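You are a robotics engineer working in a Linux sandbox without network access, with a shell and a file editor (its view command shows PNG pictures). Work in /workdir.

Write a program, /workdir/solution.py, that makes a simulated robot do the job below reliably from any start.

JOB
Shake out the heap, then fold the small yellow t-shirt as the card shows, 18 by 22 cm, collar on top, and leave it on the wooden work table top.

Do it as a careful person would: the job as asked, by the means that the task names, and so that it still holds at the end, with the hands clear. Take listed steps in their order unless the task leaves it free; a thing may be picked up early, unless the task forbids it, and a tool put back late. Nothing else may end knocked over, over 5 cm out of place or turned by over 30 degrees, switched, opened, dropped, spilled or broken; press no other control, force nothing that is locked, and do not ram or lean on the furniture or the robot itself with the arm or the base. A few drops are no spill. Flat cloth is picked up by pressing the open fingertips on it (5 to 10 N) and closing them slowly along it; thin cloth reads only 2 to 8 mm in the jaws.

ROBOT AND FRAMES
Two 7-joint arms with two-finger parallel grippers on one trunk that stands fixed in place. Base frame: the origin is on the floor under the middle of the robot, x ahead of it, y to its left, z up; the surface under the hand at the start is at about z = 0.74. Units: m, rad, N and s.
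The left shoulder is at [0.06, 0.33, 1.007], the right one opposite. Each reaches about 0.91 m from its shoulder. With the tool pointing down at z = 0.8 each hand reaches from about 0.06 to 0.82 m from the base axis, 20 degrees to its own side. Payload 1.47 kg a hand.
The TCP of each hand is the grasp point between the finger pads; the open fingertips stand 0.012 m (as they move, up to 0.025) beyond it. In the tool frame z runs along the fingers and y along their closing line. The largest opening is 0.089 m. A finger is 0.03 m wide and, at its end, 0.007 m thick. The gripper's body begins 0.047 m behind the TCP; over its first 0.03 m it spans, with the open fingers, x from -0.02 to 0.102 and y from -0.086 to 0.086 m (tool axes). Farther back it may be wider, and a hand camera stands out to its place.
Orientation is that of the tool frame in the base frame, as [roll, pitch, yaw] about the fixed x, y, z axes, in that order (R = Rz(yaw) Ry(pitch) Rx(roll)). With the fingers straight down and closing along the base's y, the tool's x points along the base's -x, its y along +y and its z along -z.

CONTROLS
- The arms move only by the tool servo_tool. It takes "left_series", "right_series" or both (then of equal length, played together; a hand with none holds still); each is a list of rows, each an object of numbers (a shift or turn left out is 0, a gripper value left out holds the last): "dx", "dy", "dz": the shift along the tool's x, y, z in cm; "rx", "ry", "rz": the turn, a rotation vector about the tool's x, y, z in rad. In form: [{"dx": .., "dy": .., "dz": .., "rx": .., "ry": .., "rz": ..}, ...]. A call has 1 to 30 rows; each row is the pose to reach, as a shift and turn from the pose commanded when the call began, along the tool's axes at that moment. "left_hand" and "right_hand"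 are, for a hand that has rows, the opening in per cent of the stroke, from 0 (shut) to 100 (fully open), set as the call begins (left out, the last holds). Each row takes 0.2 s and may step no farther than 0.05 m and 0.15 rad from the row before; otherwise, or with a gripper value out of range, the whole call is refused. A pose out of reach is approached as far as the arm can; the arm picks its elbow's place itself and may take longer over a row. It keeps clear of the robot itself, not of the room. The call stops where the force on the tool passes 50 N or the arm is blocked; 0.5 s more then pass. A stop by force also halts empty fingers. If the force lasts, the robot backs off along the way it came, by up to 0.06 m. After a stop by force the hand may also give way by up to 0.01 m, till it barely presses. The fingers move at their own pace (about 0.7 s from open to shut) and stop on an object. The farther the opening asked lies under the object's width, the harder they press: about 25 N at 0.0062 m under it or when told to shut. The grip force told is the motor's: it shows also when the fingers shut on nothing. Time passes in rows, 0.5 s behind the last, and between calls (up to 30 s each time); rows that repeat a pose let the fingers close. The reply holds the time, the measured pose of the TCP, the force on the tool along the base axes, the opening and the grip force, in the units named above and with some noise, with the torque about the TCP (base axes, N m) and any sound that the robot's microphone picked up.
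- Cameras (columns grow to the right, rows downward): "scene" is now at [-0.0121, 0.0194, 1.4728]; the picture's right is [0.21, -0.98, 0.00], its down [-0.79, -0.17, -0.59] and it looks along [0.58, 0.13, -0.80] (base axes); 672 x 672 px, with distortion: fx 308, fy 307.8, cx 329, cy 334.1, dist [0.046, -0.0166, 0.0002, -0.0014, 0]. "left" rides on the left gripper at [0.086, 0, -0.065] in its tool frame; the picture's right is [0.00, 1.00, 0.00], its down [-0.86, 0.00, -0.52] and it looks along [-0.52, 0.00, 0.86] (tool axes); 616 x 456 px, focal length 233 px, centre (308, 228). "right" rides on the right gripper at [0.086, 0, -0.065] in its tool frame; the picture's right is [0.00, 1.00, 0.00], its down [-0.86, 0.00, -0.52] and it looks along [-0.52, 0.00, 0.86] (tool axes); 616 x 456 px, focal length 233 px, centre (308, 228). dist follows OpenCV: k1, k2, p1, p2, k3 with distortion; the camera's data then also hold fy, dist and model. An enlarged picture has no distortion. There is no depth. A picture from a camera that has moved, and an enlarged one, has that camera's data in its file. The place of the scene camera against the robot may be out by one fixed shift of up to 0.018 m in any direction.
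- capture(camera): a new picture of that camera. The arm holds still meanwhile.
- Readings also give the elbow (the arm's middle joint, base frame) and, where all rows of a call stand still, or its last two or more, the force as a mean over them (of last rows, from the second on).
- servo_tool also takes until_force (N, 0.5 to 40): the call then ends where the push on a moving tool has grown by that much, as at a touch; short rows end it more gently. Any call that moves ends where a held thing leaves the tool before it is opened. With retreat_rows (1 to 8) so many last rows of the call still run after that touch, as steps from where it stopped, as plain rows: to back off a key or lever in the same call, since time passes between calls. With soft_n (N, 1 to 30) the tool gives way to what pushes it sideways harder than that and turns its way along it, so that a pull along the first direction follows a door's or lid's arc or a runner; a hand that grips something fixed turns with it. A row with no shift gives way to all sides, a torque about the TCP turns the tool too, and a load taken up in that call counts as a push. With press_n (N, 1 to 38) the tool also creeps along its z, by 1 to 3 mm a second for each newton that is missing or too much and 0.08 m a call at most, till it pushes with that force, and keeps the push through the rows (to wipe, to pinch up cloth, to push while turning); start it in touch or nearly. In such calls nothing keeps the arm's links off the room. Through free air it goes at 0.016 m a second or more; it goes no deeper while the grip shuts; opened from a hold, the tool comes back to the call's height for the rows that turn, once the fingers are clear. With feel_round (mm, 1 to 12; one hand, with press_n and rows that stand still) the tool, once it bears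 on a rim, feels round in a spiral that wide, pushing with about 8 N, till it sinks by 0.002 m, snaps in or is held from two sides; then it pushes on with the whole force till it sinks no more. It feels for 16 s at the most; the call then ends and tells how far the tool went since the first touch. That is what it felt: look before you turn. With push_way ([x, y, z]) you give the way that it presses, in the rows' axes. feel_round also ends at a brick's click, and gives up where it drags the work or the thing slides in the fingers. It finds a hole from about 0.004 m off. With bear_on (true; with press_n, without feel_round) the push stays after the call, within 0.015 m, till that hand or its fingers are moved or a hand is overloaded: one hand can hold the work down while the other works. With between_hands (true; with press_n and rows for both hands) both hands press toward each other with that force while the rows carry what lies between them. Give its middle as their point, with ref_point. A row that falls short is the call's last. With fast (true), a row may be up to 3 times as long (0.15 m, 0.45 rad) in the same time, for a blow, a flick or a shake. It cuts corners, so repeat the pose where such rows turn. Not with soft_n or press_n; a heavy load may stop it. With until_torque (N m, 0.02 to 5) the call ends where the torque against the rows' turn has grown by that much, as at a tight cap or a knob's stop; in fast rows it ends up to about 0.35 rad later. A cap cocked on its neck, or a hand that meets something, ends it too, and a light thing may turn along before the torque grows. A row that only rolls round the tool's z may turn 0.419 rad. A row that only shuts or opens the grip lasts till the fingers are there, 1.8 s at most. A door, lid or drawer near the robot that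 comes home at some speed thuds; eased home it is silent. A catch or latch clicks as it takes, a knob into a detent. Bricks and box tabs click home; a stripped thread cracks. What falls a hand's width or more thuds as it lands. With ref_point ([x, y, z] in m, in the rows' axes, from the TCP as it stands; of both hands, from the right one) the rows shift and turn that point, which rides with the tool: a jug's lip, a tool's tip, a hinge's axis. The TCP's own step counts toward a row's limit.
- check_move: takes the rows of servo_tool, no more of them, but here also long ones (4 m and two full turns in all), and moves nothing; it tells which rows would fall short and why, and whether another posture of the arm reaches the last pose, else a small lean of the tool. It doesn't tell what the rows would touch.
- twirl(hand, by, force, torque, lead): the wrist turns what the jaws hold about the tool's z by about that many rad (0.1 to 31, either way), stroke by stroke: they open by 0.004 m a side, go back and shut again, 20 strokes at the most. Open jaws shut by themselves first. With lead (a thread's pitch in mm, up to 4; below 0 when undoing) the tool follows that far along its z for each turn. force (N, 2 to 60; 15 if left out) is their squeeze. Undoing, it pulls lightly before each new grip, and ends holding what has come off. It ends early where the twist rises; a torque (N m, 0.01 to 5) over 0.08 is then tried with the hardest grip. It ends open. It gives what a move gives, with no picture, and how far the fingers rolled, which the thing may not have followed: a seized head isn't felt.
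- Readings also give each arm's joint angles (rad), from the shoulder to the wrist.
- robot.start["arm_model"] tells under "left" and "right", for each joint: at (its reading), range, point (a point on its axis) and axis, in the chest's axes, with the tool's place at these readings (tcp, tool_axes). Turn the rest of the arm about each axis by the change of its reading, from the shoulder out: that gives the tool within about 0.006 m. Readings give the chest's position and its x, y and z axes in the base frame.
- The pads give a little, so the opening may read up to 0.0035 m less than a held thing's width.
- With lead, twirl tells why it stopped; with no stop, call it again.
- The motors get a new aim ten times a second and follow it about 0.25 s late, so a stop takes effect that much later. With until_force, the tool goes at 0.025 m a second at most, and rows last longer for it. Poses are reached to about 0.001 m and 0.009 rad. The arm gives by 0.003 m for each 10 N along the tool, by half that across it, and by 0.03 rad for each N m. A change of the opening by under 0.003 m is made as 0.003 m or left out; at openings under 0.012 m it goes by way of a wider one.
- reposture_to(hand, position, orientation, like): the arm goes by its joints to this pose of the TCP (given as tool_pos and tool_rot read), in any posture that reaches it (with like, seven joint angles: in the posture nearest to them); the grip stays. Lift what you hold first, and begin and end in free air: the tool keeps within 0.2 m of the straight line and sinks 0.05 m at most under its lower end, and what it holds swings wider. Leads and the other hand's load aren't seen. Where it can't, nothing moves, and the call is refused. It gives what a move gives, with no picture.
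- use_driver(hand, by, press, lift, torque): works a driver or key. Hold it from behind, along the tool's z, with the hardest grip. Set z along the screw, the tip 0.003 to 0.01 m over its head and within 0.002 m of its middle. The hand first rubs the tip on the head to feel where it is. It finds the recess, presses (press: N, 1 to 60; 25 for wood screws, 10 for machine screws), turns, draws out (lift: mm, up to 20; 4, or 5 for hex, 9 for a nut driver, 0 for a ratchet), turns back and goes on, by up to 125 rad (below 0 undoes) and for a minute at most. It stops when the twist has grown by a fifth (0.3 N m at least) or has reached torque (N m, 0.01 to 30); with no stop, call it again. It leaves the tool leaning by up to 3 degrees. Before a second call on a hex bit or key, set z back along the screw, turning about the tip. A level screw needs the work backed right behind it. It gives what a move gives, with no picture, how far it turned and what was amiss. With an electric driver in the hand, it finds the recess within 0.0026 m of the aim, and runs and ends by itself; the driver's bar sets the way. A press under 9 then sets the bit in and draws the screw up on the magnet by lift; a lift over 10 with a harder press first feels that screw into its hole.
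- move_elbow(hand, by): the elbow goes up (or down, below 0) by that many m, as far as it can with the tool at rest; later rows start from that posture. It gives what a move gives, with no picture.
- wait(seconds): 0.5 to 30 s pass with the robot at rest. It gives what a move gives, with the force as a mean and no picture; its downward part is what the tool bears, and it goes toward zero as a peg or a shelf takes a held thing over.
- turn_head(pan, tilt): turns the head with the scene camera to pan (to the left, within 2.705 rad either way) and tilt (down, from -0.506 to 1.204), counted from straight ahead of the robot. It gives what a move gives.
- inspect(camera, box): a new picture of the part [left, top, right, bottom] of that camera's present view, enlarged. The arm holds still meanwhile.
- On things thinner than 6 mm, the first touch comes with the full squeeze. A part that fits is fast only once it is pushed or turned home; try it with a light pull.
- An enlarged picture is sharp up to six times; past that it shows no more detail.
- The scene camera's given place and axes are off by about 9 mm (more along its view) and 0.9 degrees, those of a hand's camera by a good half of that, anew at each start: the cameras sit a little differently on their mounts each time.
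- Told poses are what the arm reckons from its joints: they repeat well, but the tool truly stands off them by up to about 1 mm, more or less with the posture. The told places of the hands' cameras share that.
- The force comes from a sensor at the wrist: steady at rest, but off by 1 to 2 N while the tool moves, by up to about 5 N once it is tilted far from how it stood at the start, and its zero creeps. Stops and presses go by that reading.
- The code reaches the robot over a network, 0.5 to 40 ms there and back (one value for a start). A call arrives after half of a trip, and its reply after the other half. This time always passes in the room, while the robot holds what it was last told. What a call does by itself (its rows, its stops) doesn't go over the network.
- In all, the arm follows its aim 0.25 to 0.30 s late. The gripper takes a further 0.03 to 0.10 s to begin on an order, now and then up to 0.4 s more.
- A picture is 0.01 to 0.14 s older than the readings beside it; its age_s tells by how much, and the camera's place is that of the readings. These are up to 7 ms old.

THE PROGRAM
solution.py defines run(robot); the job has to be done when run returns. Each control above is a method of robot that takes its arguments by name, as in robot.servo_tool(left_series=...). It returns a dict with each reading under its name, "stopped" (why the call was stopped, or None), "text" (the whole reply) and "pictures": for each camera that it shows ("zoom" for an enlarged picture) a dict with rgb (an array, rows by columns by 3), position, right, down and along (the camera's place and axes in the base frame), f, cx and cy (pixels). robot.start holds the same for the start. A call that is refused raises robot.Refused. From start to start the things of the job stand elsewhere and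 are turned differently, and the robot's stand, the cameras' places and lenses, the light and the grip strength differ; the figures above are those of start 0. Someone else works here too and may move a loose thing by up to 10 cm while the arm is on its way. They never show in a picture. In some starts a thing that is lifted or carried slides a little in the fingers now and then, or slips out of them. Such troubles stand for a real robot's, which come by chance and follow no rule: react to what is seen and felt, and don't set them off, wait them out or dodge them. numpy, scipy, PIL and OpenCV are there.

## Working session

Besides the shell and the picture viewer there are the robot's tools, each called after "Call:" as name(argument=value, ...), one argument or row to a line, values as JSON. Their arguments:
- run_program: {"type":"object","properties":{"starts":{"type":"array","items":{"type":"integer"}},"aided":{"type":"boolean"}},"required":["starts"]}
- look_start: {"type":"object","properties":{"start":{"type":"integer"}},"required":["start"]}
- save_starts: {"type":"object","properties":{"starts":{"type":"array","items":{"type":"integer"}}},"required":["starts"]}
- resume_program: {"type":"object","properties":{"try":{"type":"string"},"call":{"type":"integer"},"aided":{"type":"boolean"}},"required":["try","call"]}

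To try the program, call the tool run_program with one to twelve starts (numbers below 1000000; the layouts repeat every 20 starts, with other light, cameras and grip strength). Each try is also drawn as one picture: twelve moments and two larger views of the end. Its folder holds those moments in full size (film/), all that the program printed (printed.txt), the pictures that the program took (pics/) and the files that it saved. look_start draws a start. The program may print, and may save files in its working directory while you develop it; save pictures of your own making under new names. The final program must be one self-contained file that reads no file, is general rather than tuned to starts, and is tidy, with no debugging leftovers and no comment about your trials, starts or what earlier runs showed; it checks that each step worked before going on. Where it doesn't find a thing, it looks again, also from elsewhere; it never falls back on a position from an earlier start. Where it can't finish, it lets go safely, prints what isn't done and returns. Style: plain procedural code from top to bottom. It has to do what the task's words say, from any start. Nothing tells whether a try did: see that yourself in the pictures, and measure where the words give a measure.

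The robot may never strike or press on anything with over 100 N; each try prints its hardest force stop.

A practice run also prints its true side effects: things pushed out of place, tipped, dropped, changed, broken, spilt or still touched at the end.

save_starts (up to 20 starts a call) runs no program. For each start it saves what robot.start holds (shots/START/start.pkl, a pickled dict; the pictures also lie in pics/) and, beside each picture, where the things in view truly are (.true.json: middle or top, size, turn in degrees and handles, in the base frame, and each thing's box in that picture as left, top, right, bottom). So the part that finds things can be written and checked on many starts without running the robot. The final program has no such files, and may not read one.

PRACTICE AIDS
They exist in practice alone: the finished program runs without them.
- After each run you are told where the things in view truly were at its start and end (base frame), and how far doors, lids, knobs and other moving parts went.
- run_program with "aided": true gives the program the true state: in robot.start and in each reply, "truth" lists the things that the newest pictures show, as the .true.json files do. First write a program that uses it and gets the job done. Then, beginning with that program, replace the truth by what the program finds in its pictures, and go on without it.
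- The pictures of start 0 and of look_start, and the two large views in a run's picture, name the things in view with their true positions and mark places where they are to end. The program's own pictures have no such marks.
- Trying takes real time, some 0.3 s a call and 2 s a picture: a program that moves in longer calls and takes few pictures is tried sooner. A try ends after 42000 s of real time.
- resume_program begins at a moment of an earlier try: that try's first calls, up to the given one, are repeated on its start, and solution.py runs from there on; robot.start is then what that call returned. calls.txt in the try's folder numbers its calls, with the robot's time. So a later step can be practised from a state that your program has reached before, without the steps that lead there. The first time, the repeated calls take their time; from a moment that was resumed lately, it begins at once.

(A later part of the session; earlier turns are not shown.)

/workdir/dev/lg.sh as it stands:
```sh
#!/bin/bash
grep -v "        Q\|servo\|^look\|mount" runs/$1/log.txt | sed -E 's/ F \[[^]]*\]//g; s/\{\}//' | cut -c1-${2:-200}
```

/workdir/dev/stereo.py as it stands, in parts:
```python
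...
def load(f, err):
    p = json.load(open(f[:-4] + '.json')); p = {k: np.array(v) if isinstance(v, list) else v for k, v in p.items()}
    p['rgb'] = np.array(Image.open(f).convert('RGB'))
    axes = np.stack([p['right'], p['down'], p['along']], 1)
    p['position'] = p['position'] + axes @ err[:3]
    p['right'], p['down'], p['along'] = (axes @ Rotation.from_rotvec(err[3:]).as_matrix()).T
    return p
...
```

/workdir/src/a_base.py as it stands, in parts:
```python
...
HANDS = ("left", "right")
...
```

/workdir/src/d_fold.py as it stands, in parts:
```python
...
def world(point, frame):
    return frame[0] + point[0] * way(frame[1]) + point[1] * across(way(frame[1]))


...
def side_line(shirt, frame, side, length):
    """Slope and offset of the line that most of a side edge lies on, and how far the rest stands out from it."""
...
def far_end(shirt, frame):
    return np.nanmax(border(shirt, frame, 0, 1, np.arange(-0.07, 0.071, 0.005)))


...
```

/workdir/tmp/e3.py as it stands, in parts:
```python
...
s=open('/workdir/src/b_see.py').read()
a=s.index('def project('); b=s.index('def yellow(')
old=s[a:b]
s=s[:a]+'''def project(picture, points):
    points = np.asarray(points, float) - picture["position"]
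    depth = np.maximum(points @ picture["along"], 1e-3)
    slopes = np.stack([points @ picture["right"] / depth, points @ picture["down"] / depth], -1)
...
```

```bash
cd /workdir; python3 - <<'EOF'
import glob,cv2,numpy as np
def rowof(s,nums):
    ims=[]
    for n in nums:
        x=glob.glob('runs/023_start%d/d%02d_*.jpg'%(s,n))[0]
        im=cv2.resize(cv2.imread(x),(280,280)); cv2.putText(im,x[14:],(3,14),0,0.45,(0,255,0),1); ims.append(im)
    while len(ims)<7: ims.append(np.zeros((280,280,3),np.uint8))
    return np.hstack(ims)
cv2.imwrite('tmp/a.png',np.vstack([rowof(58,[30,33,36,38,40,41,42]),rowof(58,[43,44,45,46,48]),rowof(61,[29,32,35,37,38,40,41]),rowof(61,[43,45,47,49]),rowof(63,[38,41,44,45,47,48,50])]))
EOF
for s in 58 61 57; do dev/lg.sh 023_start$s 230 | grep -B5 -A2 MISSED | grep -v "^   L\|^   R\|^   near\|^   far" | sed -E "s/\{'corners.*//"; echo; done
```

```text
   widths [0.178, 0.169]
  pressed t 442.8 | l [0.449, 0.063, 0.745] w 0.0355 | r [0.448, -0.054, 0.745] w 0.0355
     T H [[0.448, -0.033, 0.753], [0.456, 0.017, 0.751]] S [[0.79, -0.055, 0.766], [0.761, 0.05, 0.762]] N [0.871, -0.012, 0.742] open 0.5 top 0.769 
  closed t 444.7 | l [0.45, 0.062, 0.745] w 0.0016 | r [0.448, -0.054, 0.746] w 0.0024
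     T H [[0.447, -0.032, 0.756], [0.442, 0.019, 0.752]] S [[0.778, -0.054, 0.765], [0.75, 0.051, 0.762]] N [0.861, -0.013, 0.742] open 0.49 top 0.769 
MISSED
  missed t 444.7 | l [0.45, 0.062, 0.745] w 0.0016 | r [0.448, -0.054, 0.746] w 0.0024
     T H [[0.447, -0.032, 0.756], [0.442, 0.019, 0.752]] S [[0.778, -0.054, 0.765], [0.75, 0.051, 0.762]] N [0.861, -0.013, 0.742] open 0.49 top 0.769 
--
   widths [0.178, 0.17]
  pressed t 457.1 | l [0.44, 0.065, 0.745] w 0.0352 | r [0.437, -0.052, 0.745] w 0.0355
     T H [[0.452, -0.029, 0.75], [0.453, 0.019, 0.751]] S [[0.771, -0.057, 0.765], [0.746, 0.05, 0.762]] N [0.856, -0.015, 0.742] open 0.49 top 0.769 
  closed t 459.1 | l [0.441, 0.065, 0.744] w 0.0016 | r [0.439, -0.052, 0.746] w 0.0032
     T H [[0.439, -0.028, 0.751], [0.446, 0.018, 0.749]] S [[0.769, -0.056, 0.765], [0.744, 0.05, 0.762]] N [0.854, -0.015, 0.742] open 0.48 top 0.769 
MISSED
  missed t 459.1 | l [0.441, 0.065, 0.744] w 0.0016 | r [0.439, -0.052, 0.746] w 0.0032
     T H [[0.439, -0.028, 0.751], [0.446, 0.018, 0.749]] S [[0.769, -0.056, 0.765], [0.744, 0.05, 0.762]] N [0.854, -0.015, 0.742] open 0.48 top 0.769 

   widths [0.167, 0.168]
  pressed t 401.9 | l [0.451, 0.082, 0.744] w 0.0355 | r [0.444, -0.034, 0.744] w 0.0352
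     T H [[0.457, 0.011, 0.757], [0.445, 0.03, 0.751]] S [[0.778, -0.063, 0.769], [0.793, 0.029, 0.759]] N [0.872, 0.005, 0.742] open 0.48 top 0.775 
  closed t 403.9 | l [0.453, 0.081, 0.746] w 0.0029 | r [0.445, -0.034, 0.745] w 0.0019
     T H [[0.447, 0.014, 0.758], [0.434, 0.035, 0.752]] S [[0.766, -0.061, 0.769], [0.782, 0.031, 0.759]] N [0.862, 0.006, 0.742] open 0.46 top 0.775 
MISSED
  missed t 403.9 | l [0.453, 0.081, 0.746] w 0.0029 | r [0.445, -0.034, 0.745] w 0.0019
     T H [[0.447, 0.014, 0.758], [0.434, 0.035, 0.752]] S [[0.766, -0.061, 0.769], [0.782, 0.031, 0.759]] N [0.862, 0.006, 0.742] open 0.46 top 0.775 

   widths [0.171, 0.178]
  pressed t 200.5 | l [0.446, 0.047, 0.748] w 0.0353 | r [0.441, -0.07, 0.744] w 0.0357
     T H [[0.449, -0.045, 0.763], [0.457, 0.0, 0.754]] S [[0.772, -0.081, 0.768], [0.785, 0.015, 0.758]] N [0.87, -0.016, 0.742] open 0.51 top 0.774 
  closed t 203.3 | l [0.447, 0.046, 0.745] w 0.0019 | r [0.443, -0.069, 0.745] w 0.0023
     T H [[0.438, -0.04, 0.762], [0.444, 0.007, 0.752]] S [[0.765, -0.083, 0.768], [0.779, 0.014, 0.758]] N [0.864, -0.02, 0.742] open 0.51 top 0.774 
MISSED
  missed t 203.3 | l [0.447, 0.046, 0.745] w 0.0019 | r [0.443, -0.069, 0.745] w 0.0023
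     T H [[0.438, -0.04, 0.762], [0.444, 0.007, 0.752]] S [[0.765, -0.083, 0.768], [0.779, 0.014, 0.758]] N [0.864, -0.02, 0.742] open 0.51 top 0.774 
--
   widths [0.169, 0.173]
  pressed t 440.7 | l [0.442, 0.037, 0.746] w 0.0361 | r [0.443, -0.079, 0.744] w 0.0361
     T H [[0.444, -0.047, 0.75], [0.452, -0.008, 0.754]] S [[0.776, -0.087, 0.774], [0.78, 0.016, 0.759]] N [0.865, -0.006, 0.742] open 0.49 top 0.774 
  closed t 442.9 | l [0.443, 0.037, 0.745] w 0.0019 | r [0.443, -0.079, 0.745] w 0.003
     T H [[0.433, -0.057, 0.76], [0.438, -0.008, 0.754]] S [[0.763, -0.089, 0.773], [0.769, 0.014, 0.759]] N [0.855, -0.011, 0.742] open 0.49 top 0.774 
MISSED
  missed t 442.9 | l [0.443, 0.037, 0.745] w 0.0019 | r [0.443, -0.079, 0.745] w 0.003
     T H [[0.433, -0.057, 0.76], [0.438, -0.008, 0.754]] S [[0.763, -0.089, 0.773], [0.769, 0.014, 0.759]] N [0.855, -0.011, 0.742] open 0.49 top 0.774 
```

View /workdir/tmp/a.png

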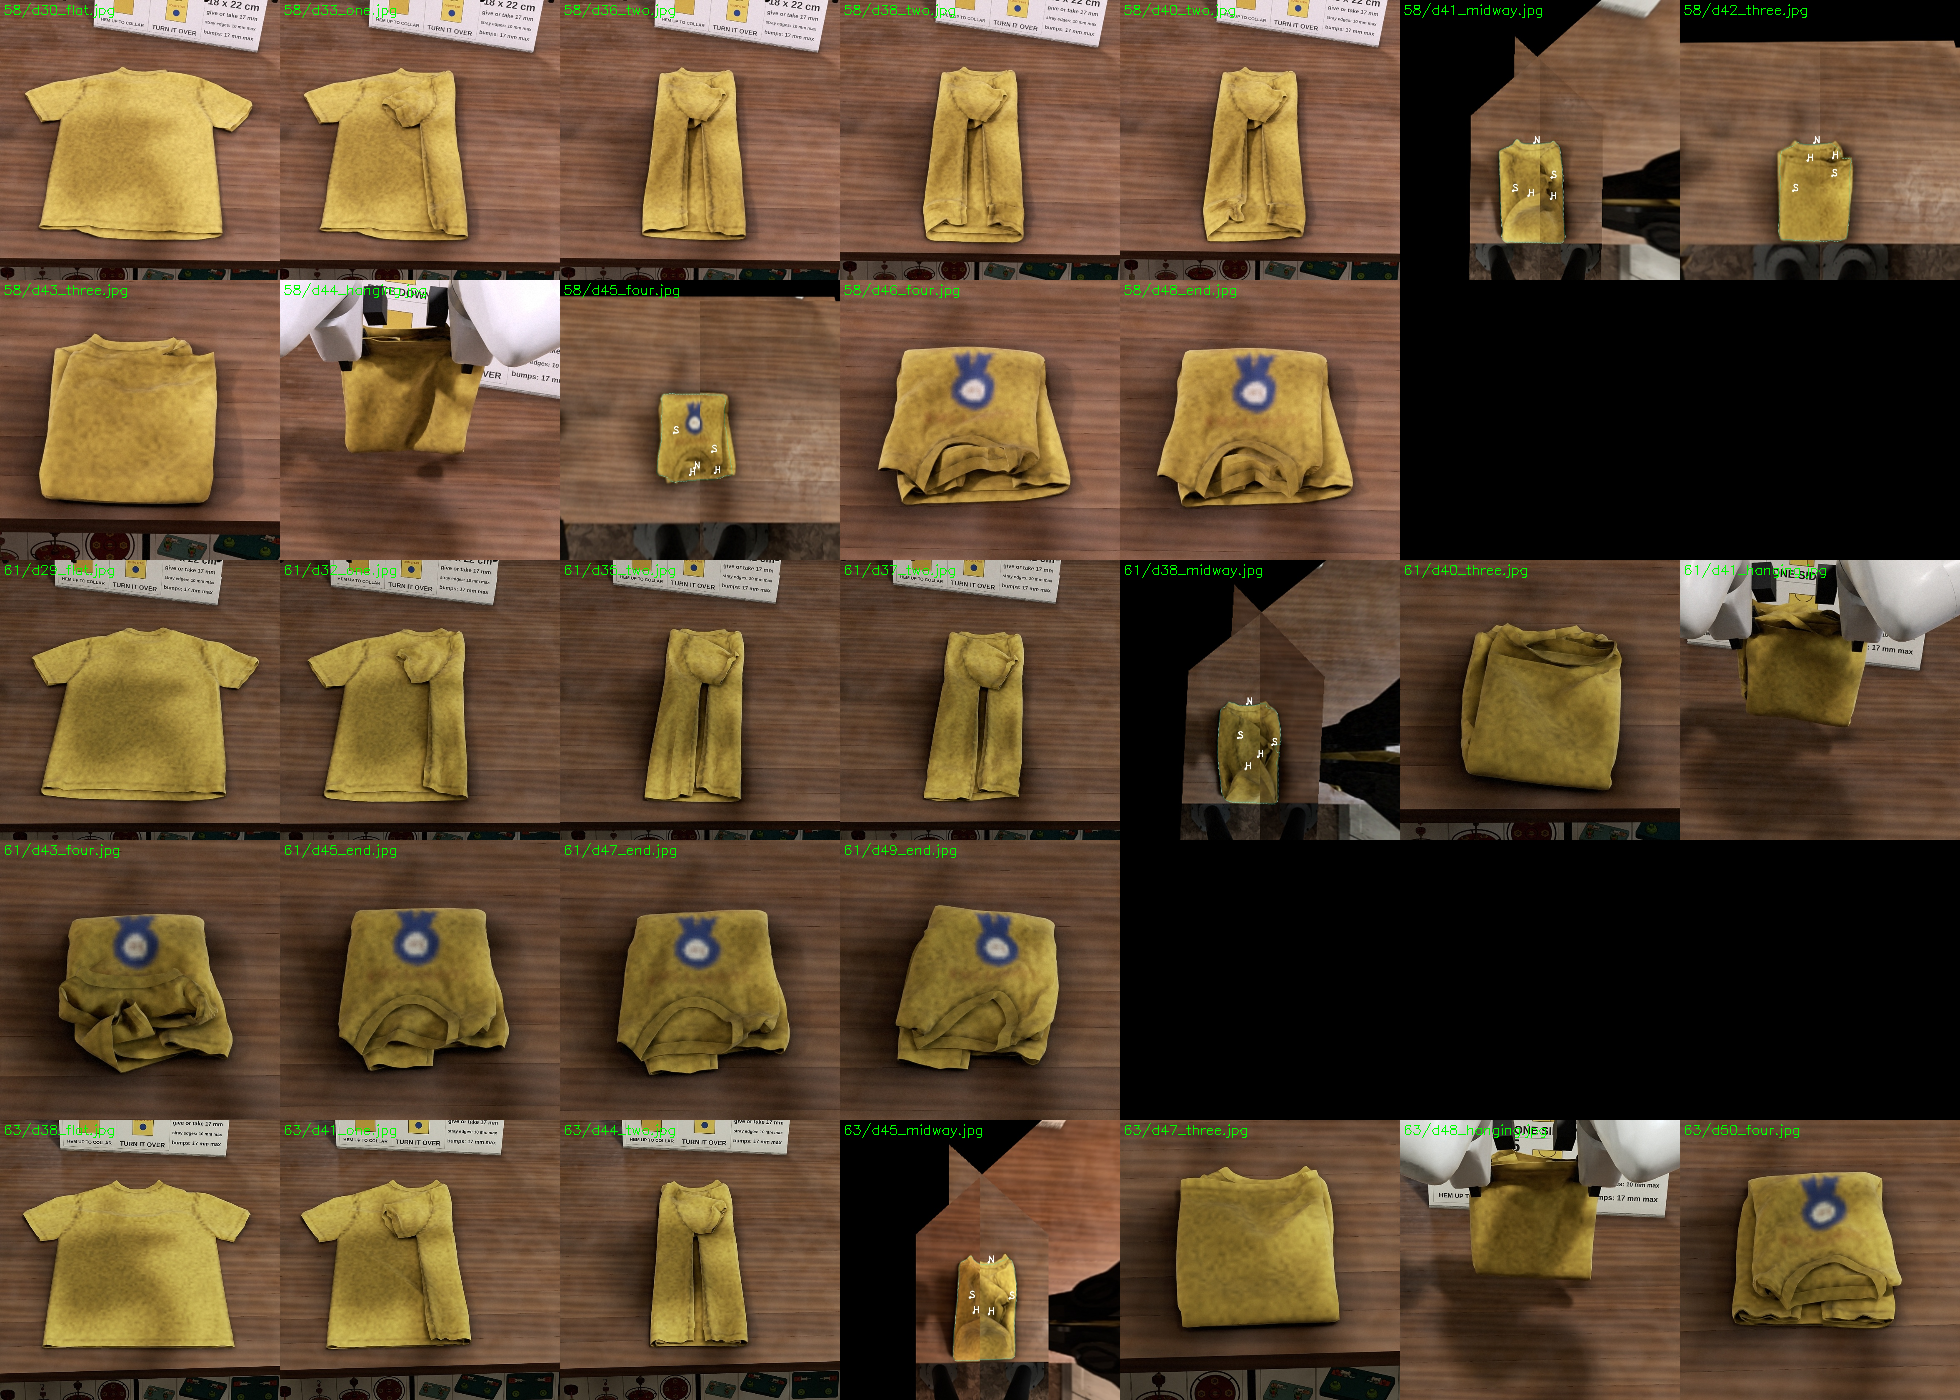

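```bash
cd /workdir; cat > tmp/t14.py <<'EOF'
import sys,glob,re,os,numpy as np,cv2
os.chdir('/workdir/tmp/fake')
for f in ('a_base','b_see','c_spread','d_fold'): exec(open('/workdir/src/%s.py'%f).read())
def log(*a): pass
for d in sorted(glob.glob('/workdir/runs/02[23]_*')):
    L=open(d+'/log.txt').read().split('\n')
    edge=float([l for l in L if l.startswith('edge')][0].split()[1])
    mids=sorted(glob.glob(d+'/m*_midway.npz')); k=0
    for i,l in enumerate(L):
        if 'collar seen' not in l: continue
        j=max(n for n in range(i) if L[n].startswith('## two'))
        m=re.match(r'## two frame (\[.*\]) (.*)',L[j]); frame=(np.array(eval(m[1])),float(m[2]))
        w2=eval([x for x in L[j:i] if x.startswith('   widths')][0].split('widths')[1])
        cl=[x for x in L[j:i] if x.startswith('  closed')][0]; ws=re.findall(r' w ([0-9.]+)',cl)
        z=np.load(mids[k]); k+=1; held={'outline':z['outline']}
        end=far_end(held,frame)
        f0=(world((end-0.22,0),frame),frame[1])
        try:
            left,right=(side_line(held,f0,s,0.18)[0] for s in (1,-1)); mid=(left+right)/2
        except Trouble: mid=left=right=np.zeros(2)
        rest=L[i:]; nxt=[n for n,x in enumerate(rest) if x.startswith('RESULT')][0]; rest=rest[:nxt]
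        W=[eval(re.search(r'widths (\[.*?\])',x)[1]) for x in rest if 'widths' in x]
        sz=[re.search(r'size (\[.*?\])',x)[1] for x in rest if 'END size' in x][:1]
        print(d[-11:],'grip',ws,'w2',w2,'ang %.3f off@mid %.3f @end %.3f w %.3f'%(mid[0],np.polyval(mid,0),np.polyval(mid,0.2),np.polyval(left-right,0.15)),'| three',W[0] if W else '','four',W[1] if len(W)>1 else '', 'splay %.3f'%(W[2][0]-W[2][1]) if len(W)>2 else '',sz)
EOF
python3 tmp/t14.py; ls runs/023_start66/pics | head -12
```

```text
022_start44 grip ['0.0036', '0.002'] w2 [0.176, 0.174] ang -0.044 off@mid 0.011 @end 0.002 w 0.175 | three [0.181, 0.19] four [0.168, 0.175] splay 0.002 []
022_start45 grip ['0.0032', '0.0051'] w2 [0.172, 0.169] ang -0.018 off@mid -0.001 @end -0.005 w 0.167 | three [0.177, 0.175] four [0.161, 0.169] splay -0.007 []
022_start46 grip ['0.0032', '0.0024'] w2 [0.183, 0.172] ang -0.006 off@mid -0.003 @end -0.004 w 0.193 | three [0.174, 0.184] four [0.197, 0.172] splay 0.026 []
022_start47 grip ['0.0033', '0.0035'] w2 [0.174, 0.179] ang -0.025 off@mid -0.006 @end -0.011 w 0.179 | three [0.18, 0.18] four [0.186, 0.181] splay 0.005 []
022_start48 grip ['0.0033', '0.0033'] w2 [0.169, 0.173] ang -0.000 off@mid -0.004 @end -0.004 w 0.178 | three [0.17, 0.178] four [0.169, 0.182] splay -0.009 []
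022_start49 grip ['0.0028', '0.0032'] w2 [0.181, 0.179] ang 0.014 off@mid -0.005 @end -0.002 w 0.174 | three [0.183, 0.183] four [0.18, 0.193] splay -0.007 []
022_start50 grip ['0.0045', '0.0038'] w2 [0.176, 0.176] ang 0.010 off@mid -0.002 @end -0.000 w 0.171 | three [0.186, 0.182] four [0.174, 0.182] splay -0.005 []
022_start51 grip ['0.0035', '0.0032'] w2 [0.173, 0.171] ang -0.003 off@mid 0.009 @end 0.009 w 0.169 | three [0.191, 0.175] four [0.165, 0.179] splay -0.011 []
022_start52 grip ['0.002', '0.0027'] w2 [0.166, 0.165] ang 0.011 off@mid -0.005 @end -0.003 w 0.169 | three [0.164, 0.187] four [0.178, 0.166] splay 0.016 []
022_start53 grip ['0.0023', '0.0034'] w2 [0.17, 0.175] ang -0.017 off@mid 0.002 @end -0.001 w 0.175 | three [0.172, 0.182] four [0.181, 0.169] splay 0.012 []
022_start54 grip ['0.004', '0.0036'] w2 [0.181, 0.172] ang -0.008 off@mid -0.003 @end -0.005 w 0.177 | three [0.181, 0.179] four [0.17, 0.181] splay -0.006 []
022_start55 grip ['0.0021', '0.0021'] w2 [0.172, 0.181] ang -0.015 off@mid -0.009 @end -0.012 w 0.181 | three [0.177, 0.185] four [0.189, 0.173] splay 0.015 []
023_start56 grip ['0.0044', '0.0036'] w2 [0.182, 0.174] ang -0.019 off@mid 0.001 @end -0.003 w 0.171 | three [0.182, 0.181] four [0.175, 0.173] splay 0.000 ['[0.183, 0.209]']
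023_start57 grip ['0.0046', '0.0027'] w2 [0.174, 0.178] ang -0.024 off@mid 0.003 @end -0.002 w 0.176 | three [0.184, 0.182] four [0.177, 0.177]  []
023_start57 grip ['0.0046', '0.0034'] w2 [0.171, 0.175] ang -0.031 off@mid 0.010 @end 0.004 w 0.171 | three [0.183, 0.178] four [0.179, 0.172] splay 0.008 ['[0.182, 0.212]']
023_start58 grip ['0.0035', '0.004'] w2 [0.178, 0.168] ang 0.043 off@mid 0.015 @end 0.023 w 0.174 | three [0.192, 0.192] four [0.211, 0.164] splay 0.042 ['[0.206, 0.214]']
023_start59 grip ['0.0039', '0.0033'] w2 [0.168, 0.154] ang -0.013 off@mid 0.012 @end 0.010 w 0.157 | three [0.166, 0.175] four [0.166, 0.159] splay 0.006 ['[0.178, 0.207]']
023_start59 grip ['0.0021', '0.0033'] w2 [0.163, 0.17] ang -0.030 off@mid 0.000 @end -0.006 w 0.171 | three [0.171, 0.17] four [0.169, 0.168] splay 0.007 ['[0.174, 0.211]']
023_start60 grip ['0.0024', '0.0029'] w2 [0.177, 0.179] ang 0.001 off@mid 0.009 @end 0.009 w 0.176 | three  four   []
023_start60 grip ['0.0031', '0.0031'] w2 [0.183, 0.179] ang -0.026 off@mid -0.004 @end -0.009 w 0.174 | three [0.188, 0.175] four [0.173, 0.184] splay -0.008 ['[0.188, 0.211]']
023_start61 grip ['0.0032', '0.0032'] w2 [0.171, 0.175] ang -0.039 off@mid 0.001 @end -0.007 w 0.173 | three  four   []
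023_start61 grip ['0.006', '0.0024'] w2 [0.168, 0.17] ang 0.037 off@mid 0.009 @end 0.016 w 0.171 | three [0.173, 0.189] four [0.187, 0.159] splay 0.027 ['[0.187, 0.212]']
023_start62 grip ['0.0032', '0.0036'] w2 [0.168, 0.16] ang -0.006 off@mid 0.001 @end 0.000 w 0.164 | three  four   []
023_start62 grip ['0.002', '0.0032'] w2 [0.173, 0.164] ang -0.007 off@mid -0.000 @end -0.002 w 0.165 | three [0.168, 0.177] four [0.169, 0.174] splay -0.003 ['[0.176, 0.212]']
023_start63 grip ['0.0041', '0.0033'] w2 [0.171, 0.159] ang -0.018 off@mid 0.005 @end 0.002 w 0.160 | three [0.165, 0.174] four [0.165, 0.166]  []
023_start63 grip ['0.003', '0.0037'] w2 [0.172, 0.161] ang -0.068 off@mid -0.008 @end -0.022 w 0.160 | three [0.179, 0.18] four [0.192, 0.167] splay 0.024 ['[0.188, 0.212]']
023_start64 grip ['0.0031', '0.0029'] w2 [0.166, 0.172] ang -0.025 off@mid -0.000 @end -0.006 w 0.175 | three [0.168, 0.176] four [0.169, 0.177] splay -0.001 ['[0.179, 0.214]']
023_start65 grip ['0.0024', '0.0024'] w2 [0.169, 0.172] ang -0.038 off@mid 0.003 @end -0.005 w 0.171 | three [0.179, 0.179] four [0.172, 0.171] splay 0.002 ['[0.179, 0.215]']
023_start66 grip ['0.0029', '0.0032'] w2 [0.178, 0.176] ang -0.044 off@mid 0.002 @end -0.006 w 0.174 | three [0.18, 0.185] four [0.179, 0.171] splay 0.011 ['[0.184, 0.206]']
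023_start66 grip ['0.0032', '0.0032'] w2 [0.178, 0.166] ang -0.042 off@mid -0.001 @end -0.010 w 0.166 | three [0.174, 0.168] four [0.161, 0.168] splay -0.006 ['[0.177, 0.2]']
023_start67 grip ['0.0033', '0.0024'] w2 [0.174, 0.171] ang -0.012 off@mid -0.002 @end -0.005 w 0.173 | three [0.174, 0.181] four [0.189, 0.164]  []
023_start67 grip ['0.0033', '0.0024'] w2 [0.176, 0.164] ang -0.002 off@mid -0.004 @end -0.005 w 0.163 | three [0.174, 0.166] four [0.167, 0.168] splay 0.003 ['[0.174, 0.21]']
000_left.json
000_left.png
000_right.json
000_right.png
000_scene.json
000_scene.png
006_left.json
006_left.png
007_right.json
007_right.png
010_right.json
010_right.png
```

```bash
cd /workdir; python3 - <<'EOF'
import glob,cv2,numpy as np
fs=['runs/023_start66/pics/007_right.png','runs/023_start66/pics/010_right.png','runs/023_start66/pics/006_left.png']
for s in (58,65,62):
    fs+=sorted(glob.glob('runs/023_start%d/pics/*_[lr]*.png'%s))[2:5]
ims=[]
for f in fs:
    im=cv2.imread(f)[150:400,108:508]; im=cv2.resize((255*(im/255.)**0.7).astype(np.uint8),None,fx=1.55,fy=1.55); cv2.putText(im,f[9:],(3,14),0,0.5,(0,255,0),1)
    cv2.rectangle(im,(int(52*1.55),int(85*1.55)),(int(348*1.55),int(195*1.55)),(255,255,0),1); ims.append(im)
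cv2.imwrite('tmp/a.png',np.vstack([np.hstack(ims[i:i+3]) for i in range(0,12,3)]))
EOF
```

```text
(no output)
```

View /workdir/tmp/a.png

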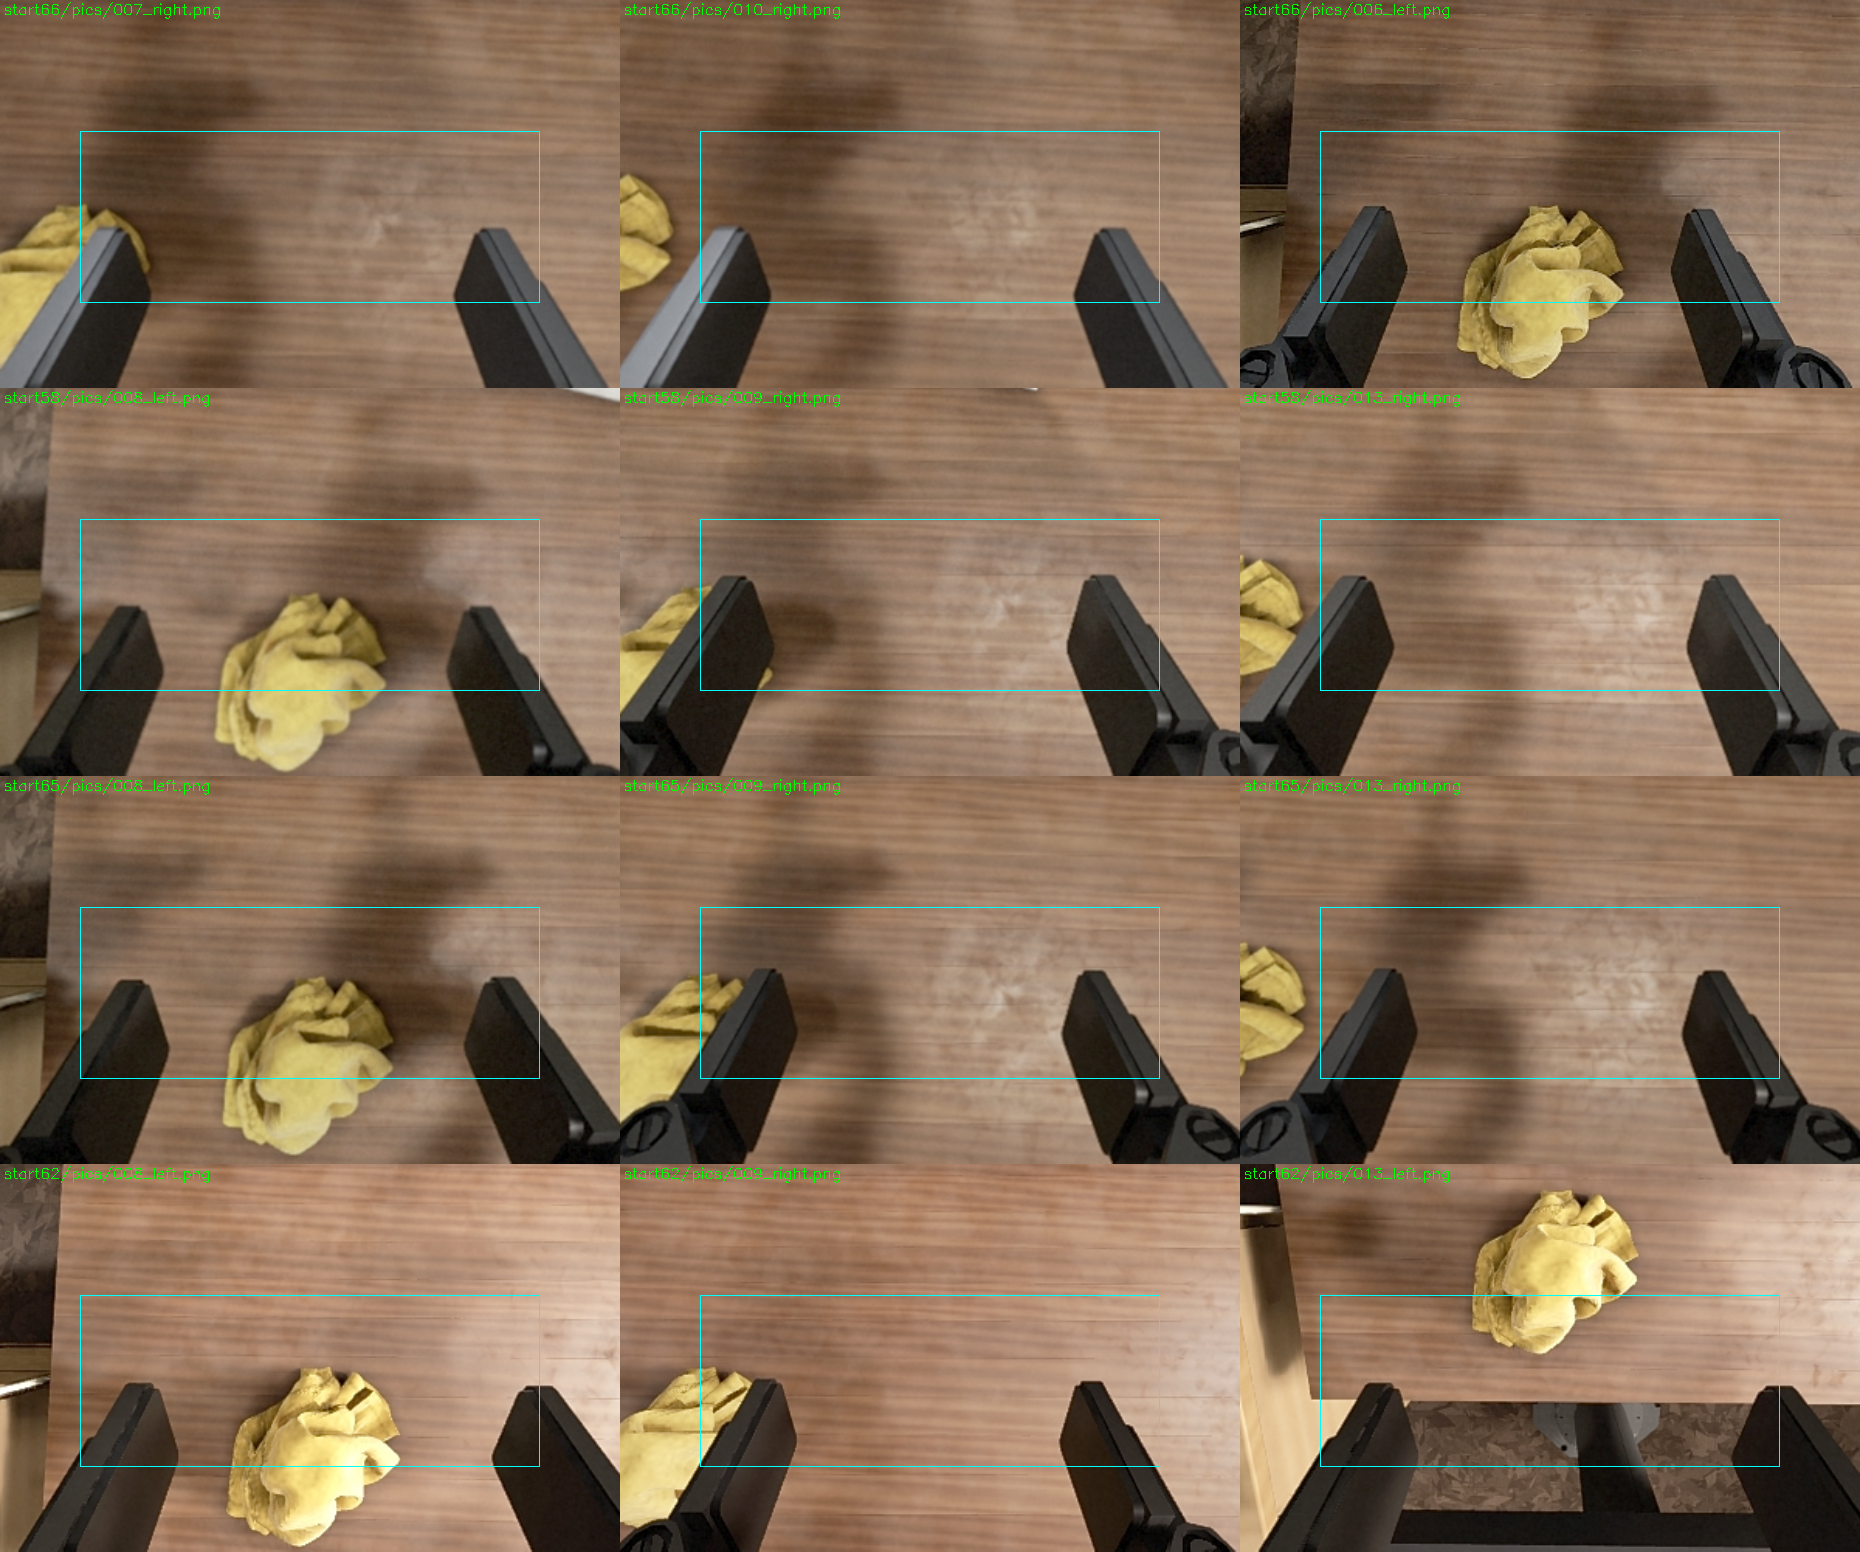

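```bash
cd /workdir; cat runs/023_start66/pics/007_right.json; ls runs/023_start66/pics | wc -l; ls runs/023_start66/pics | grep png | tr '\n' ' '; head -30 runs/023_start66/calls.txt | cut -c1-120; cat dev/stereo.py | head -40
```

```text
{"position": [0.7572, -0.15, 1.2237], "right": [-0.0063, -1.0, 0.0004], "down": [-0.9964, 0.0063, -0.0854], "along": [0.0854, -0.001, -0.9964], "f": 232.9, "cx": 308.0, "cy": 228.0, "age_s": 0.126}140
000_left.png 000_right.png 000_scene.png 006_left.png 007_right.png 010_right.png 014_left.png 015_right.png 023_left.png 024_right.png 038_left.png 039_right.png 059_left.png 060_right.png 077_left.png 078_right.png 095_left.png 096_right.png 111_left.png 112_right.png 127_left.png 128_right.png 142_left.png 143_right.png 150_left.png 151_right.png 157_left.png 158_right.png 169_left.png 170_right.png 176_left.png 177_right.png 180_left.png 181_right.png 192_left.png 193_right.png 209_left.png 210_right.png 225_left.png 226_right.png 241_left.png 242_right.png 251_left.png 252_right.png 268_left.png 269_right.png 285_left.png 286_right.png 302_left.png 303_right.png 317_left.png 318_right.png 331_left.png 332_right.png 343_left.png 344_right.png 357_left.png 358_right.png 365_left.png 366_right.png 371_left.png 372_right.png 382_left.png 383_right.png 389_left.png 390_right.png 397_left.png 398_right.png 408_left.png 409_right.png 1 3.8 s reposture_to
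2 7.8 s reposture_to
3 9.1 s servo_tool
4 9.8 s servo_tool
5 9.8 s capture
6 9.9 s capture
7 11.0 s servo_tool
8 11.8 s servo_tool
9 11.8 s capture
10 12.9 s servo_tool
11 13.7 s servo_tool
12 13.7 s capture
13 13.7 s capture
14 15.1 s servo_tool
15 16.1 s servo_tool
16 18.4 s servo_tool
17 19.4 s servo_tool
18 21.6 s servo_tool
19 23.1 s servo_tool
20 23.1 s capture
21 23.1 s capture
22 24.9 s servo_tool
23 26.2 s servo_tool
24 27.6 s servo_tool
25 33.5 s servo_tool
26 37.6 s servo_tool
27 41.6 s servo_tool
28 44.4 s servo_tool
29 46.9 s servo_tool
30 48.5 s servo_tool
"""stereo.py run left_no right_no ... : height maps from the two hand cameras"""
import sys, json, glob, re, numpy as np, cv2
from PIL import Image
from scipy.spatial.transform import Rotation
src = open('/workdir/src/a_base.py').read() + open('/workdir/src/b_see.py').read()
g = {}; exec(src, g); g['log'] = lambda *a: None
def load(f, err):
    p = json.load(open(f[:-4] + '.json')); p = {k: np.array(v) if isinstance(v, list) else v for k, v in p.items()}
    p['rgb'] = np.array(Image.open(f).convert('RGB'))
    axes = np.stack([p['right'], p['down'], p['along']], 1)
    p['position'] = p['position'] + axes @ err[:3]
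    p['right'], p['down'], p['along'] = (axes @ Rotation.from_rotvec(err[3:]).as_matrix()).T
    return p
def heights(pl, pr, centre, half=0.15):
    xs = np.arange(centre[0] + half, centre[0] - half, -0.001); ys = np.arange(centre[1] + half, centre[1] - half, -0.001)
    G = np.stack(np.meshgrid(xs, ys, indexing='ij'), -1)
    hs = np.arange(-0.006, 0.06, 0.001); costs = []; ims = []
    for h in hs:
        v = []
        for p in (pl, pr):
            px = g['project'](p, np.dstack([G, np.full(G.shape[:2], 0.74 + h)])).astype(np.float32)
            rgb = cv2.remap(p['rgb'], px[..., 0], px[..., 1], cv2.INTER_CUBIC)
            a = np.log(rgb.astype(np.float32)[..., :2].sum(-1) + 10)
            a = cv2.GaussianBlur(a, (0, 0), 1.2) - cv2.GaussianBlur(a, (0, 0), 6)
            v.append(a)
        ims.append(rgb)
        B = lambda x: cv2.GaussianBlur(x, (0, 0), 8)
        costs.append(B(v[0] * v[1]) / np.sqrt(B(v[0] ** 2) * B(v[1] ** 2)))
    costs = np.array(costs); k = costs.argmax(0)
    return hs[k], costs.max(0), np.take_along_axis(np.array(ims), k[None, ..., None], 0)[0]
if __name__ == '__main__':
    out = []
    E = {'left': np.array([-1.398, -1.054, 9.753, 1.081, -1.505, -4.065]) / 1000, 'right': np.array([4.373, -3.739, -4.588, 0.329, 1.596, 1.496]) / 1000}
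    for a in sys.argv[1:]:
        run, k, x = a.split(':')
        ms=[eval(re.findall(r'\[.*?\]',l)[1]) for l in open(f'/workdir/runs/{run}/log.txt') if 'mount' in l]
        if len(ms)==2: E=dict(left=np.array(ms[0])/1000,right=np.array(ms[1])/1000)
        L = sorted(glob.glob(f'/workdir/runs/{run}/pics/*_left.png'))[int(k)]; R = sorted(glob.glob(f'/workdir/runs/{run}/pics/*_right.png'))[int(k)]
        h, c, im = heights(load(L, E['left']), load(R, E['right']), (float(x), 0))
        col = cv2.applyColorMap(np.clip(h / 0.05 * 255, 0, 255).astype(np.uint8), cv2.COLORMAP_TURBO)[..., ::-1]
```

```bash
cd /workdir; cat > tmp/t15.py <<'EOF'
import sys,glob,re,os,json,numpy as np,cv2
from PIL import Image
os.chdir('/workdir/tmp/fake')
for f in ('a_base','b_see','c_spread','d_fold'): exec(open('/workdir/src/%s.py'%f).read())
def log(*a): pass
old_marks=finger_marks
def finger_marks(rgb):
    crop = cv2.resize(rgb[235:360, 160:456].astype(np.float32), None, fx=4, fy=4, interpolation=cv2.INTER_CUBIC)
    crop = cv2.GaussianBlur(crop, (0, 0), 2)
    warm = (crop[..., 0] - crop[..., 2]) / (crop[..., 0] + K)
    marks = []
    for part, side in ((warm[:, :592], -1), (warm[:, :591:-1], 1)):
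        grey = part < (np.percentile(part, 6) + np.percentile(part, 55)) / 2
        _, labels, sizes, _ = cv2.connectedComponentsWithStats(grey.astype(np.uint8))
        finger = labels == 1 + np.argmax(sizes[1:, 4])
        top = np.argmax(finger.sum(1) >= 16)
        inner = np.argmax(finger[top:top + 240].sum(0)[::-1] >= 16)
        marks += [side * inner / 4, 7 + top / 4]
    return np.array(marks)
def load(f):
    p=json.load(open(f[:-4]+'.json')); p={k:np.array(v) if isinstance(v,list) else v for k,v in p.items()}
    p['rgb']=np.array(Image.open(f).convert('RGB')); return p
if __name__=='__main__':
  D={k:[] for k in (20,60,150)}
  for d in sorted(glob.glob('/workdir/runs/02[23]_*')+glob.glob('/workdir/runs/01[78]_*')):
    for h in HANDS:
        for f in sorted(glob.glob(d+'/pics/*_%s.png'%h))[1:4]:
            p=load(f)
            if p['along'][2]>-0.98 or abs(p['position'][0]-0.76)>0.08: continue
            o=old_marks(p['rgb']); s=''
            for K in D:
                n=finger_marks(p['rgb']); D[K].append(n-o); s+=str(np.round(n-o,1).tolist())
            if abs(n-o).max()>1.3: print(f[14:],o,s)
  for K in D: a=np.array(D[K]); print(K,len(a),np.median(a,0),np.percentile(abs(a-np.median(a,0)),(68,90),axis=0))
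EOF
python3 tmp/t15.py
```

```text
017_start20/pics/009_right.png [-66.5   37.    73.75  37.  ] [-27.5, 0.8, 7.0, 1.5][-26.8, -0.2, 1.5, 1.0][-26.2, -0.5, 0.8, 0.5]
017_start21/pics/008_left.png [-103.5    44.     25.     44.75] [-3.0, -17.5, 56.8, 1.5][-1.5, 0.8, 51.8, 0.8][-0.8, 0.2, 50.8, 0.2]
017_start21/pics/013_left.png [-104.     37.75   75.75   44.75] [-2.2, 6.2, 7.5, 1.5][-1.5, 6.0, 3.8, 0.8][-1.0, 5.5, 1.8, 0.2]
017_start21/pics/009_right.png [-59.    48.5   99.5   47.75] [-29.8, 1.2, 4.8, 1.5][-20.0, 0.8, 2.0, 0.8][-19.0, 0.2, 1.0, 0.2]
017_start22/pics/009_right.png [-87.75  55.5   86.75  54.5 ] [-11.5, -0.5, 10.2, 1.5][-10.5, -0.5, 2.0, 1.0][-9.8, -0.8, 1.0, 0.8]
017_start23/pics/009_right.png [-91.25  62.5   85.75  57.25] [-3.8, -5.2, 7.8, 0.8][-1.8, -5.2, 2.0, 0.5][-1.0, -5.5, 1.0, 0.0]
017_start24/pics/009_right.png [-82.25  56.5   99.75  58.25] [-12.2, 3.0, 2.8, 0.8][-2.5, 2.5, 1.8, 0.5][-1.5, 2.2, 0.8, 0.2]
017_start25/pics/009_right.png [-65.5   50.75  76.5   51.5 ] [-32.8, 0.5, 4.5, 1.8][-32.0, 0.0, 1.2, 1.0][-31.5, -0.2, 0.5, 0.5]
017_start27/pics/009_right.png [-70.75  44.25  88.5   45.5 ] [-15.0, 1.0, 3.0, 1.8][-14.0, 0.2, 1.5, 1.2][-13.2, -0.2, 0.5, 0.8]
017_start29/pics/008_left.png [-92.5   43.25  84.25  43.  ] [-2.5, 0.8, 7.2, 0.0][-1.5, 0.5, 2.2, -0.2][-0.8, 0.2, 1.5, -0.5]
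017_start29/pics/009_right.png [-85.25  48.    96.75  47.5 ] [-11.8, -0.5, 2.2, 0.0][-3.0, -0.5, 1.5, 0.0][-2.2, -0.8, 1.0, -0.2]
017_start30/pics/008_left.png [-86.75  47.75  91.5   50.75] [-11.0, 0.8, 8.2, -2.2][-3.8, 0.2, 2.0, -1.2][-1.8, 0.0, 1.2, -0.8]
018_start32/pics/009_right.png [-66.    55.75  88.    55.  ] [-28.2, 0.2, 12.8, 1.0][-27.0, 0.0, 1.8, 0.8][-26.2, -0.2, 1.0, 0.2]
018_start32/pics/013_right.png [-91.75  55.75  87.75  55.  ] [-3.0, 0.0, 4.0, 1.5][-2.0, -0.2, 2.2, 1.0][-1.2, -0.2, 1.5, 0.5]
018_start33/pics/009_right.png [-87.    48.25  92.    48.  ] [-3.8, -0.5, 3.8, 0.8][-2.2, -0.5, 2.0, 0.5][-1.5, -0.8, 1.2, 0.2]
018_start34/pics/009_right.png [-62.25  34.5   78.5   35.  ] [-23.5, 0.2, 11.0, 1.8][-22.2, 0.0, 1.2, 1.0][-21.5, -0.5, 0.5, 0.5]
018_start36/pics/009_right.png [-66.5   46.25  79.5   45.  ] [-28.8, 0.5, 12.0, 1.8][-21.5, 0.2, 2.5, 1.2][-20.8, -0.2, 1.2, 0.8]
018_start37/pics/008_left.png [-86.    55.75  98.25  55.25] [-10.5, 1.0, -3.0, -35.0][-3.5, 0.8, 4.0, -34.2][-2.0, 0.5, 0.8, -5.8]
018_start37/pics/009_right.png [-82.25  37.75  85.25  36.5 ] [-11.5, -0.5, 11.2, 0.8][-4.2, -0.8, 2.5, 0.5][-1.8, -0.8, 1.5, 0.0]
018_start38/pics/009_right.png [-92.75  59.   109.    72.25] [-2.2, 12.5, 2.2, 0.8][-1.2, 12.2, 1.0, 0.5][-0.8, 12.0, 0.5, 0.2]
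018_start41/pics/009_right.png [-86.75  47.5   88.5   47.5 ] [-14.2, -0.8, 12.5, 1.5][-2.5, -1.0, 1.8, 1.2][-1.8, -1.0, 0.8, 0.8]
018_start42/pics/009_right.png [-58.75  53.    84.75  55.  ] [-32.0, 1.0, 9.8, 1.2][-26.2, 0.8, 2.2, 1.0][-25.5, 0.2, 1.2, 0.5]
018_start43/pics/009_right.png [-83.25  57.75  90.25  58.75] [-17.2, -0.2, 13.5, 2.0][-16.2, 0.0, 2.2, 1.2][-15.5, -0.5, 1.0, 0.8]
022_start45/pics/009_right.png [-90.5   55.5   73.25  54.  ] [-10.8, -0.8, 10.0, 1.0][-1.8, -1.0, 6.5, 0.8][-1.0, -1.0, 2.0, 0.2]
022_start46/pics/009_right.png [-81.75  57.5   92.75  64.5 ] [-30.8, 8.2, 11.5, 0.8][-30.0, 8.5, 2.5, 0.2][-29.2, 8.2, 1.5, 0.0]
022_start47/pics/009_right.png [-89.25  40.75 105.25  39.75] [-3.5, -0.5, 2.5, 0.5][-2.2, -0.5, 1.5, 0.2][-1.8, -0.8, 1.0, 0.0]
022_start48/pics/008_left.png [-91.5   53.75  55.    54.  ] [-4.2, 1.2, 30.2, 0.5][-2.0, 0.8, 25.0, 0.0][-1.0, 0.5, 24.0, -0.2]
022_start48/pics/012_left.png [-92.75  53.5   77.75  54.25] [-3.0, 0.8, 12.5, 0.8][-2.0, 0.5, 4.5, 0.5][-1.5, 0.2, 2.0, 0.0]
022_start48/pics/009_right.png [-73.75  43.25  89.25  40.  ] [-19.2, 0.8, 7.5, 1.2][-11.8, 0.2, 2.2, 0.8][-10.8, 0.0, 1.2, 0.5]
022_start49/pics/008_left.png [-83.75  38.75  28.    39.25] [-2.2, 1.2, 54.8, 0.2][-1.2, 0.8, 53.8, -0.2][-0.8, 0.2, 53.2, -0.5]
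022_start49/pics/013_left.png [-79.25  36.    80.25  39.25] [-7.0, 4.0, 5.0, 1.0][-6.2, 3.2, 2.2, 0.5][-6.0, 2.5, 1.5, 0.0]
022_start49/pics/009_right.png [-61.25  58.25  86.    58.75] [-31.8, 1.0, 6.5, 1.8][-30.5, 0.5, 1.8, 1.0][-29.8, 0.0, 0.8, 0.5]
022_start54/pics/009_right.png [-98.    57.75  97.75  60.5 ] [-9.0, 0.0, 3.0, 0.5][-8.5, -0.2, 2.0, 0.5][-7.8, -0.5, 1.0, 0.2]
022_start55/pics/009_right.png [-94.25  48.75 102.25  50.  ] [-5.5, -1.0, 2.8, 0.8][-5.0, -0.8, 1.5, 0.5][-4.5, -0.8, 1.0, 0.2]
023_start57/pics/007_right.png [-93.    57.75  97.    60.5 ] [-3.8, 0.0, 2.0, 0.5][-3.2, -0.2, 1.2, 0.2][-2.5, -0.2, 0.2, 0.0]
023_start58/pics/009_right.png [-64.5   43.5   88.5   42.75] [-37.8, -0.8, 8.5, 0.8][-37.0, -0.2, 2.2, 0.5][-36.5, -0.2, 1.0, 0.0]
023_start59/pics/008_left.png [-94.    45.25  80.    46.25] [-2.8, -0.8, 9.8, 0.5][-1.8, -0.2, 2.5, 0.0][-1.0, -0.2, 1.5, -0.2]
023_start59/pics/009_right.png [-82.5  39.5  87.   40. ] [-11.8, 0.0, 12.0, 1.2][-2.8, -0.2, 2.2, 0.8][-1.8, -0.5, 1.2, 0.2]
023_start60/pics/008_left.png [-82.5   49.25 102.5   49.25] [-10.0, 1.5, -22.5, -31.5][-2.5, 0.8, 1.2, -0.8][-1.5, 0.5, 0.8, -0.5]
023_start62/pics/008_left.png [-84.5   63.25 117.75  65.25] [-11.5, 1.5, -29.0, -58.2][-2.8, 1.0, 1.5, -2.0][-1.8, 0.5, 0.8, 0.2]
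023_start62/pics/009_right.png [-86.    60.25  83.75  62.25] [-2.8, 1.5, 13.2, 1.8][-1.8, 1.0, 7.0, 1.2][-1.0, 0.2, 1.8, 0.8]
023_start63/pics/009_right.png [-87.5   56.25  89.    55.75] [-13.5, 1.5, 12.8, 1.5][-3.2, 1.2, 3.0, 1.0][-1.8, 1.0, 1.5, 0.5]
023_start65/pics/009_right.png [-61.75  46.25  85.5   47.5 ] [-36.8, 1.0, 12.0, 1.8][-25.5, 0.5, 1.8, 1.2][-24.5, 0.0, 0.8, 0.5]
023_start66/pics/007_right.png [-99.25  56.75  93.    69.5 ] [-4.8, 12.0, 2.8, 0.2][-4.2, 12.2, 1.8, 0.0][-3.8, 12.2, 1.2, 0.0]
023_start66/pics/010_right.png [-102.75   73.5    93.     69.5 ] [-1.8, -5.8, 2.2, 0.5][-1.2, -5.8, 1.8, 0.2][-0.8, -5.8, 1.2, 0.0]
023_start67/pics/009_right.png [-83.5   59.5   97.25  58.  ] [-12.8, 0.0, 2.8, 0.8][-2.5, -0.2, 1.8, 0.5][-1.8, -0.5, 1.0, 0.2]
20 106 [-3.75   0.75   3.625  0.75 ] [[ 5.75   0.75   4.625  1.   ]
 [17.625  1.625  9.375  3.875]]
60 106 [-1.75  0.5   1.5   0.5 ] [[ 0.75   0.75   0.5    0.75 ]
 [16.375  1.5    1.     1.5  ]]
150 106 [-1.25   0.125  1.     0.   ] [[ 0.5    0.475  0.35   0.5  ]
 [16.     1.125  0.75   0.75 ]]
```

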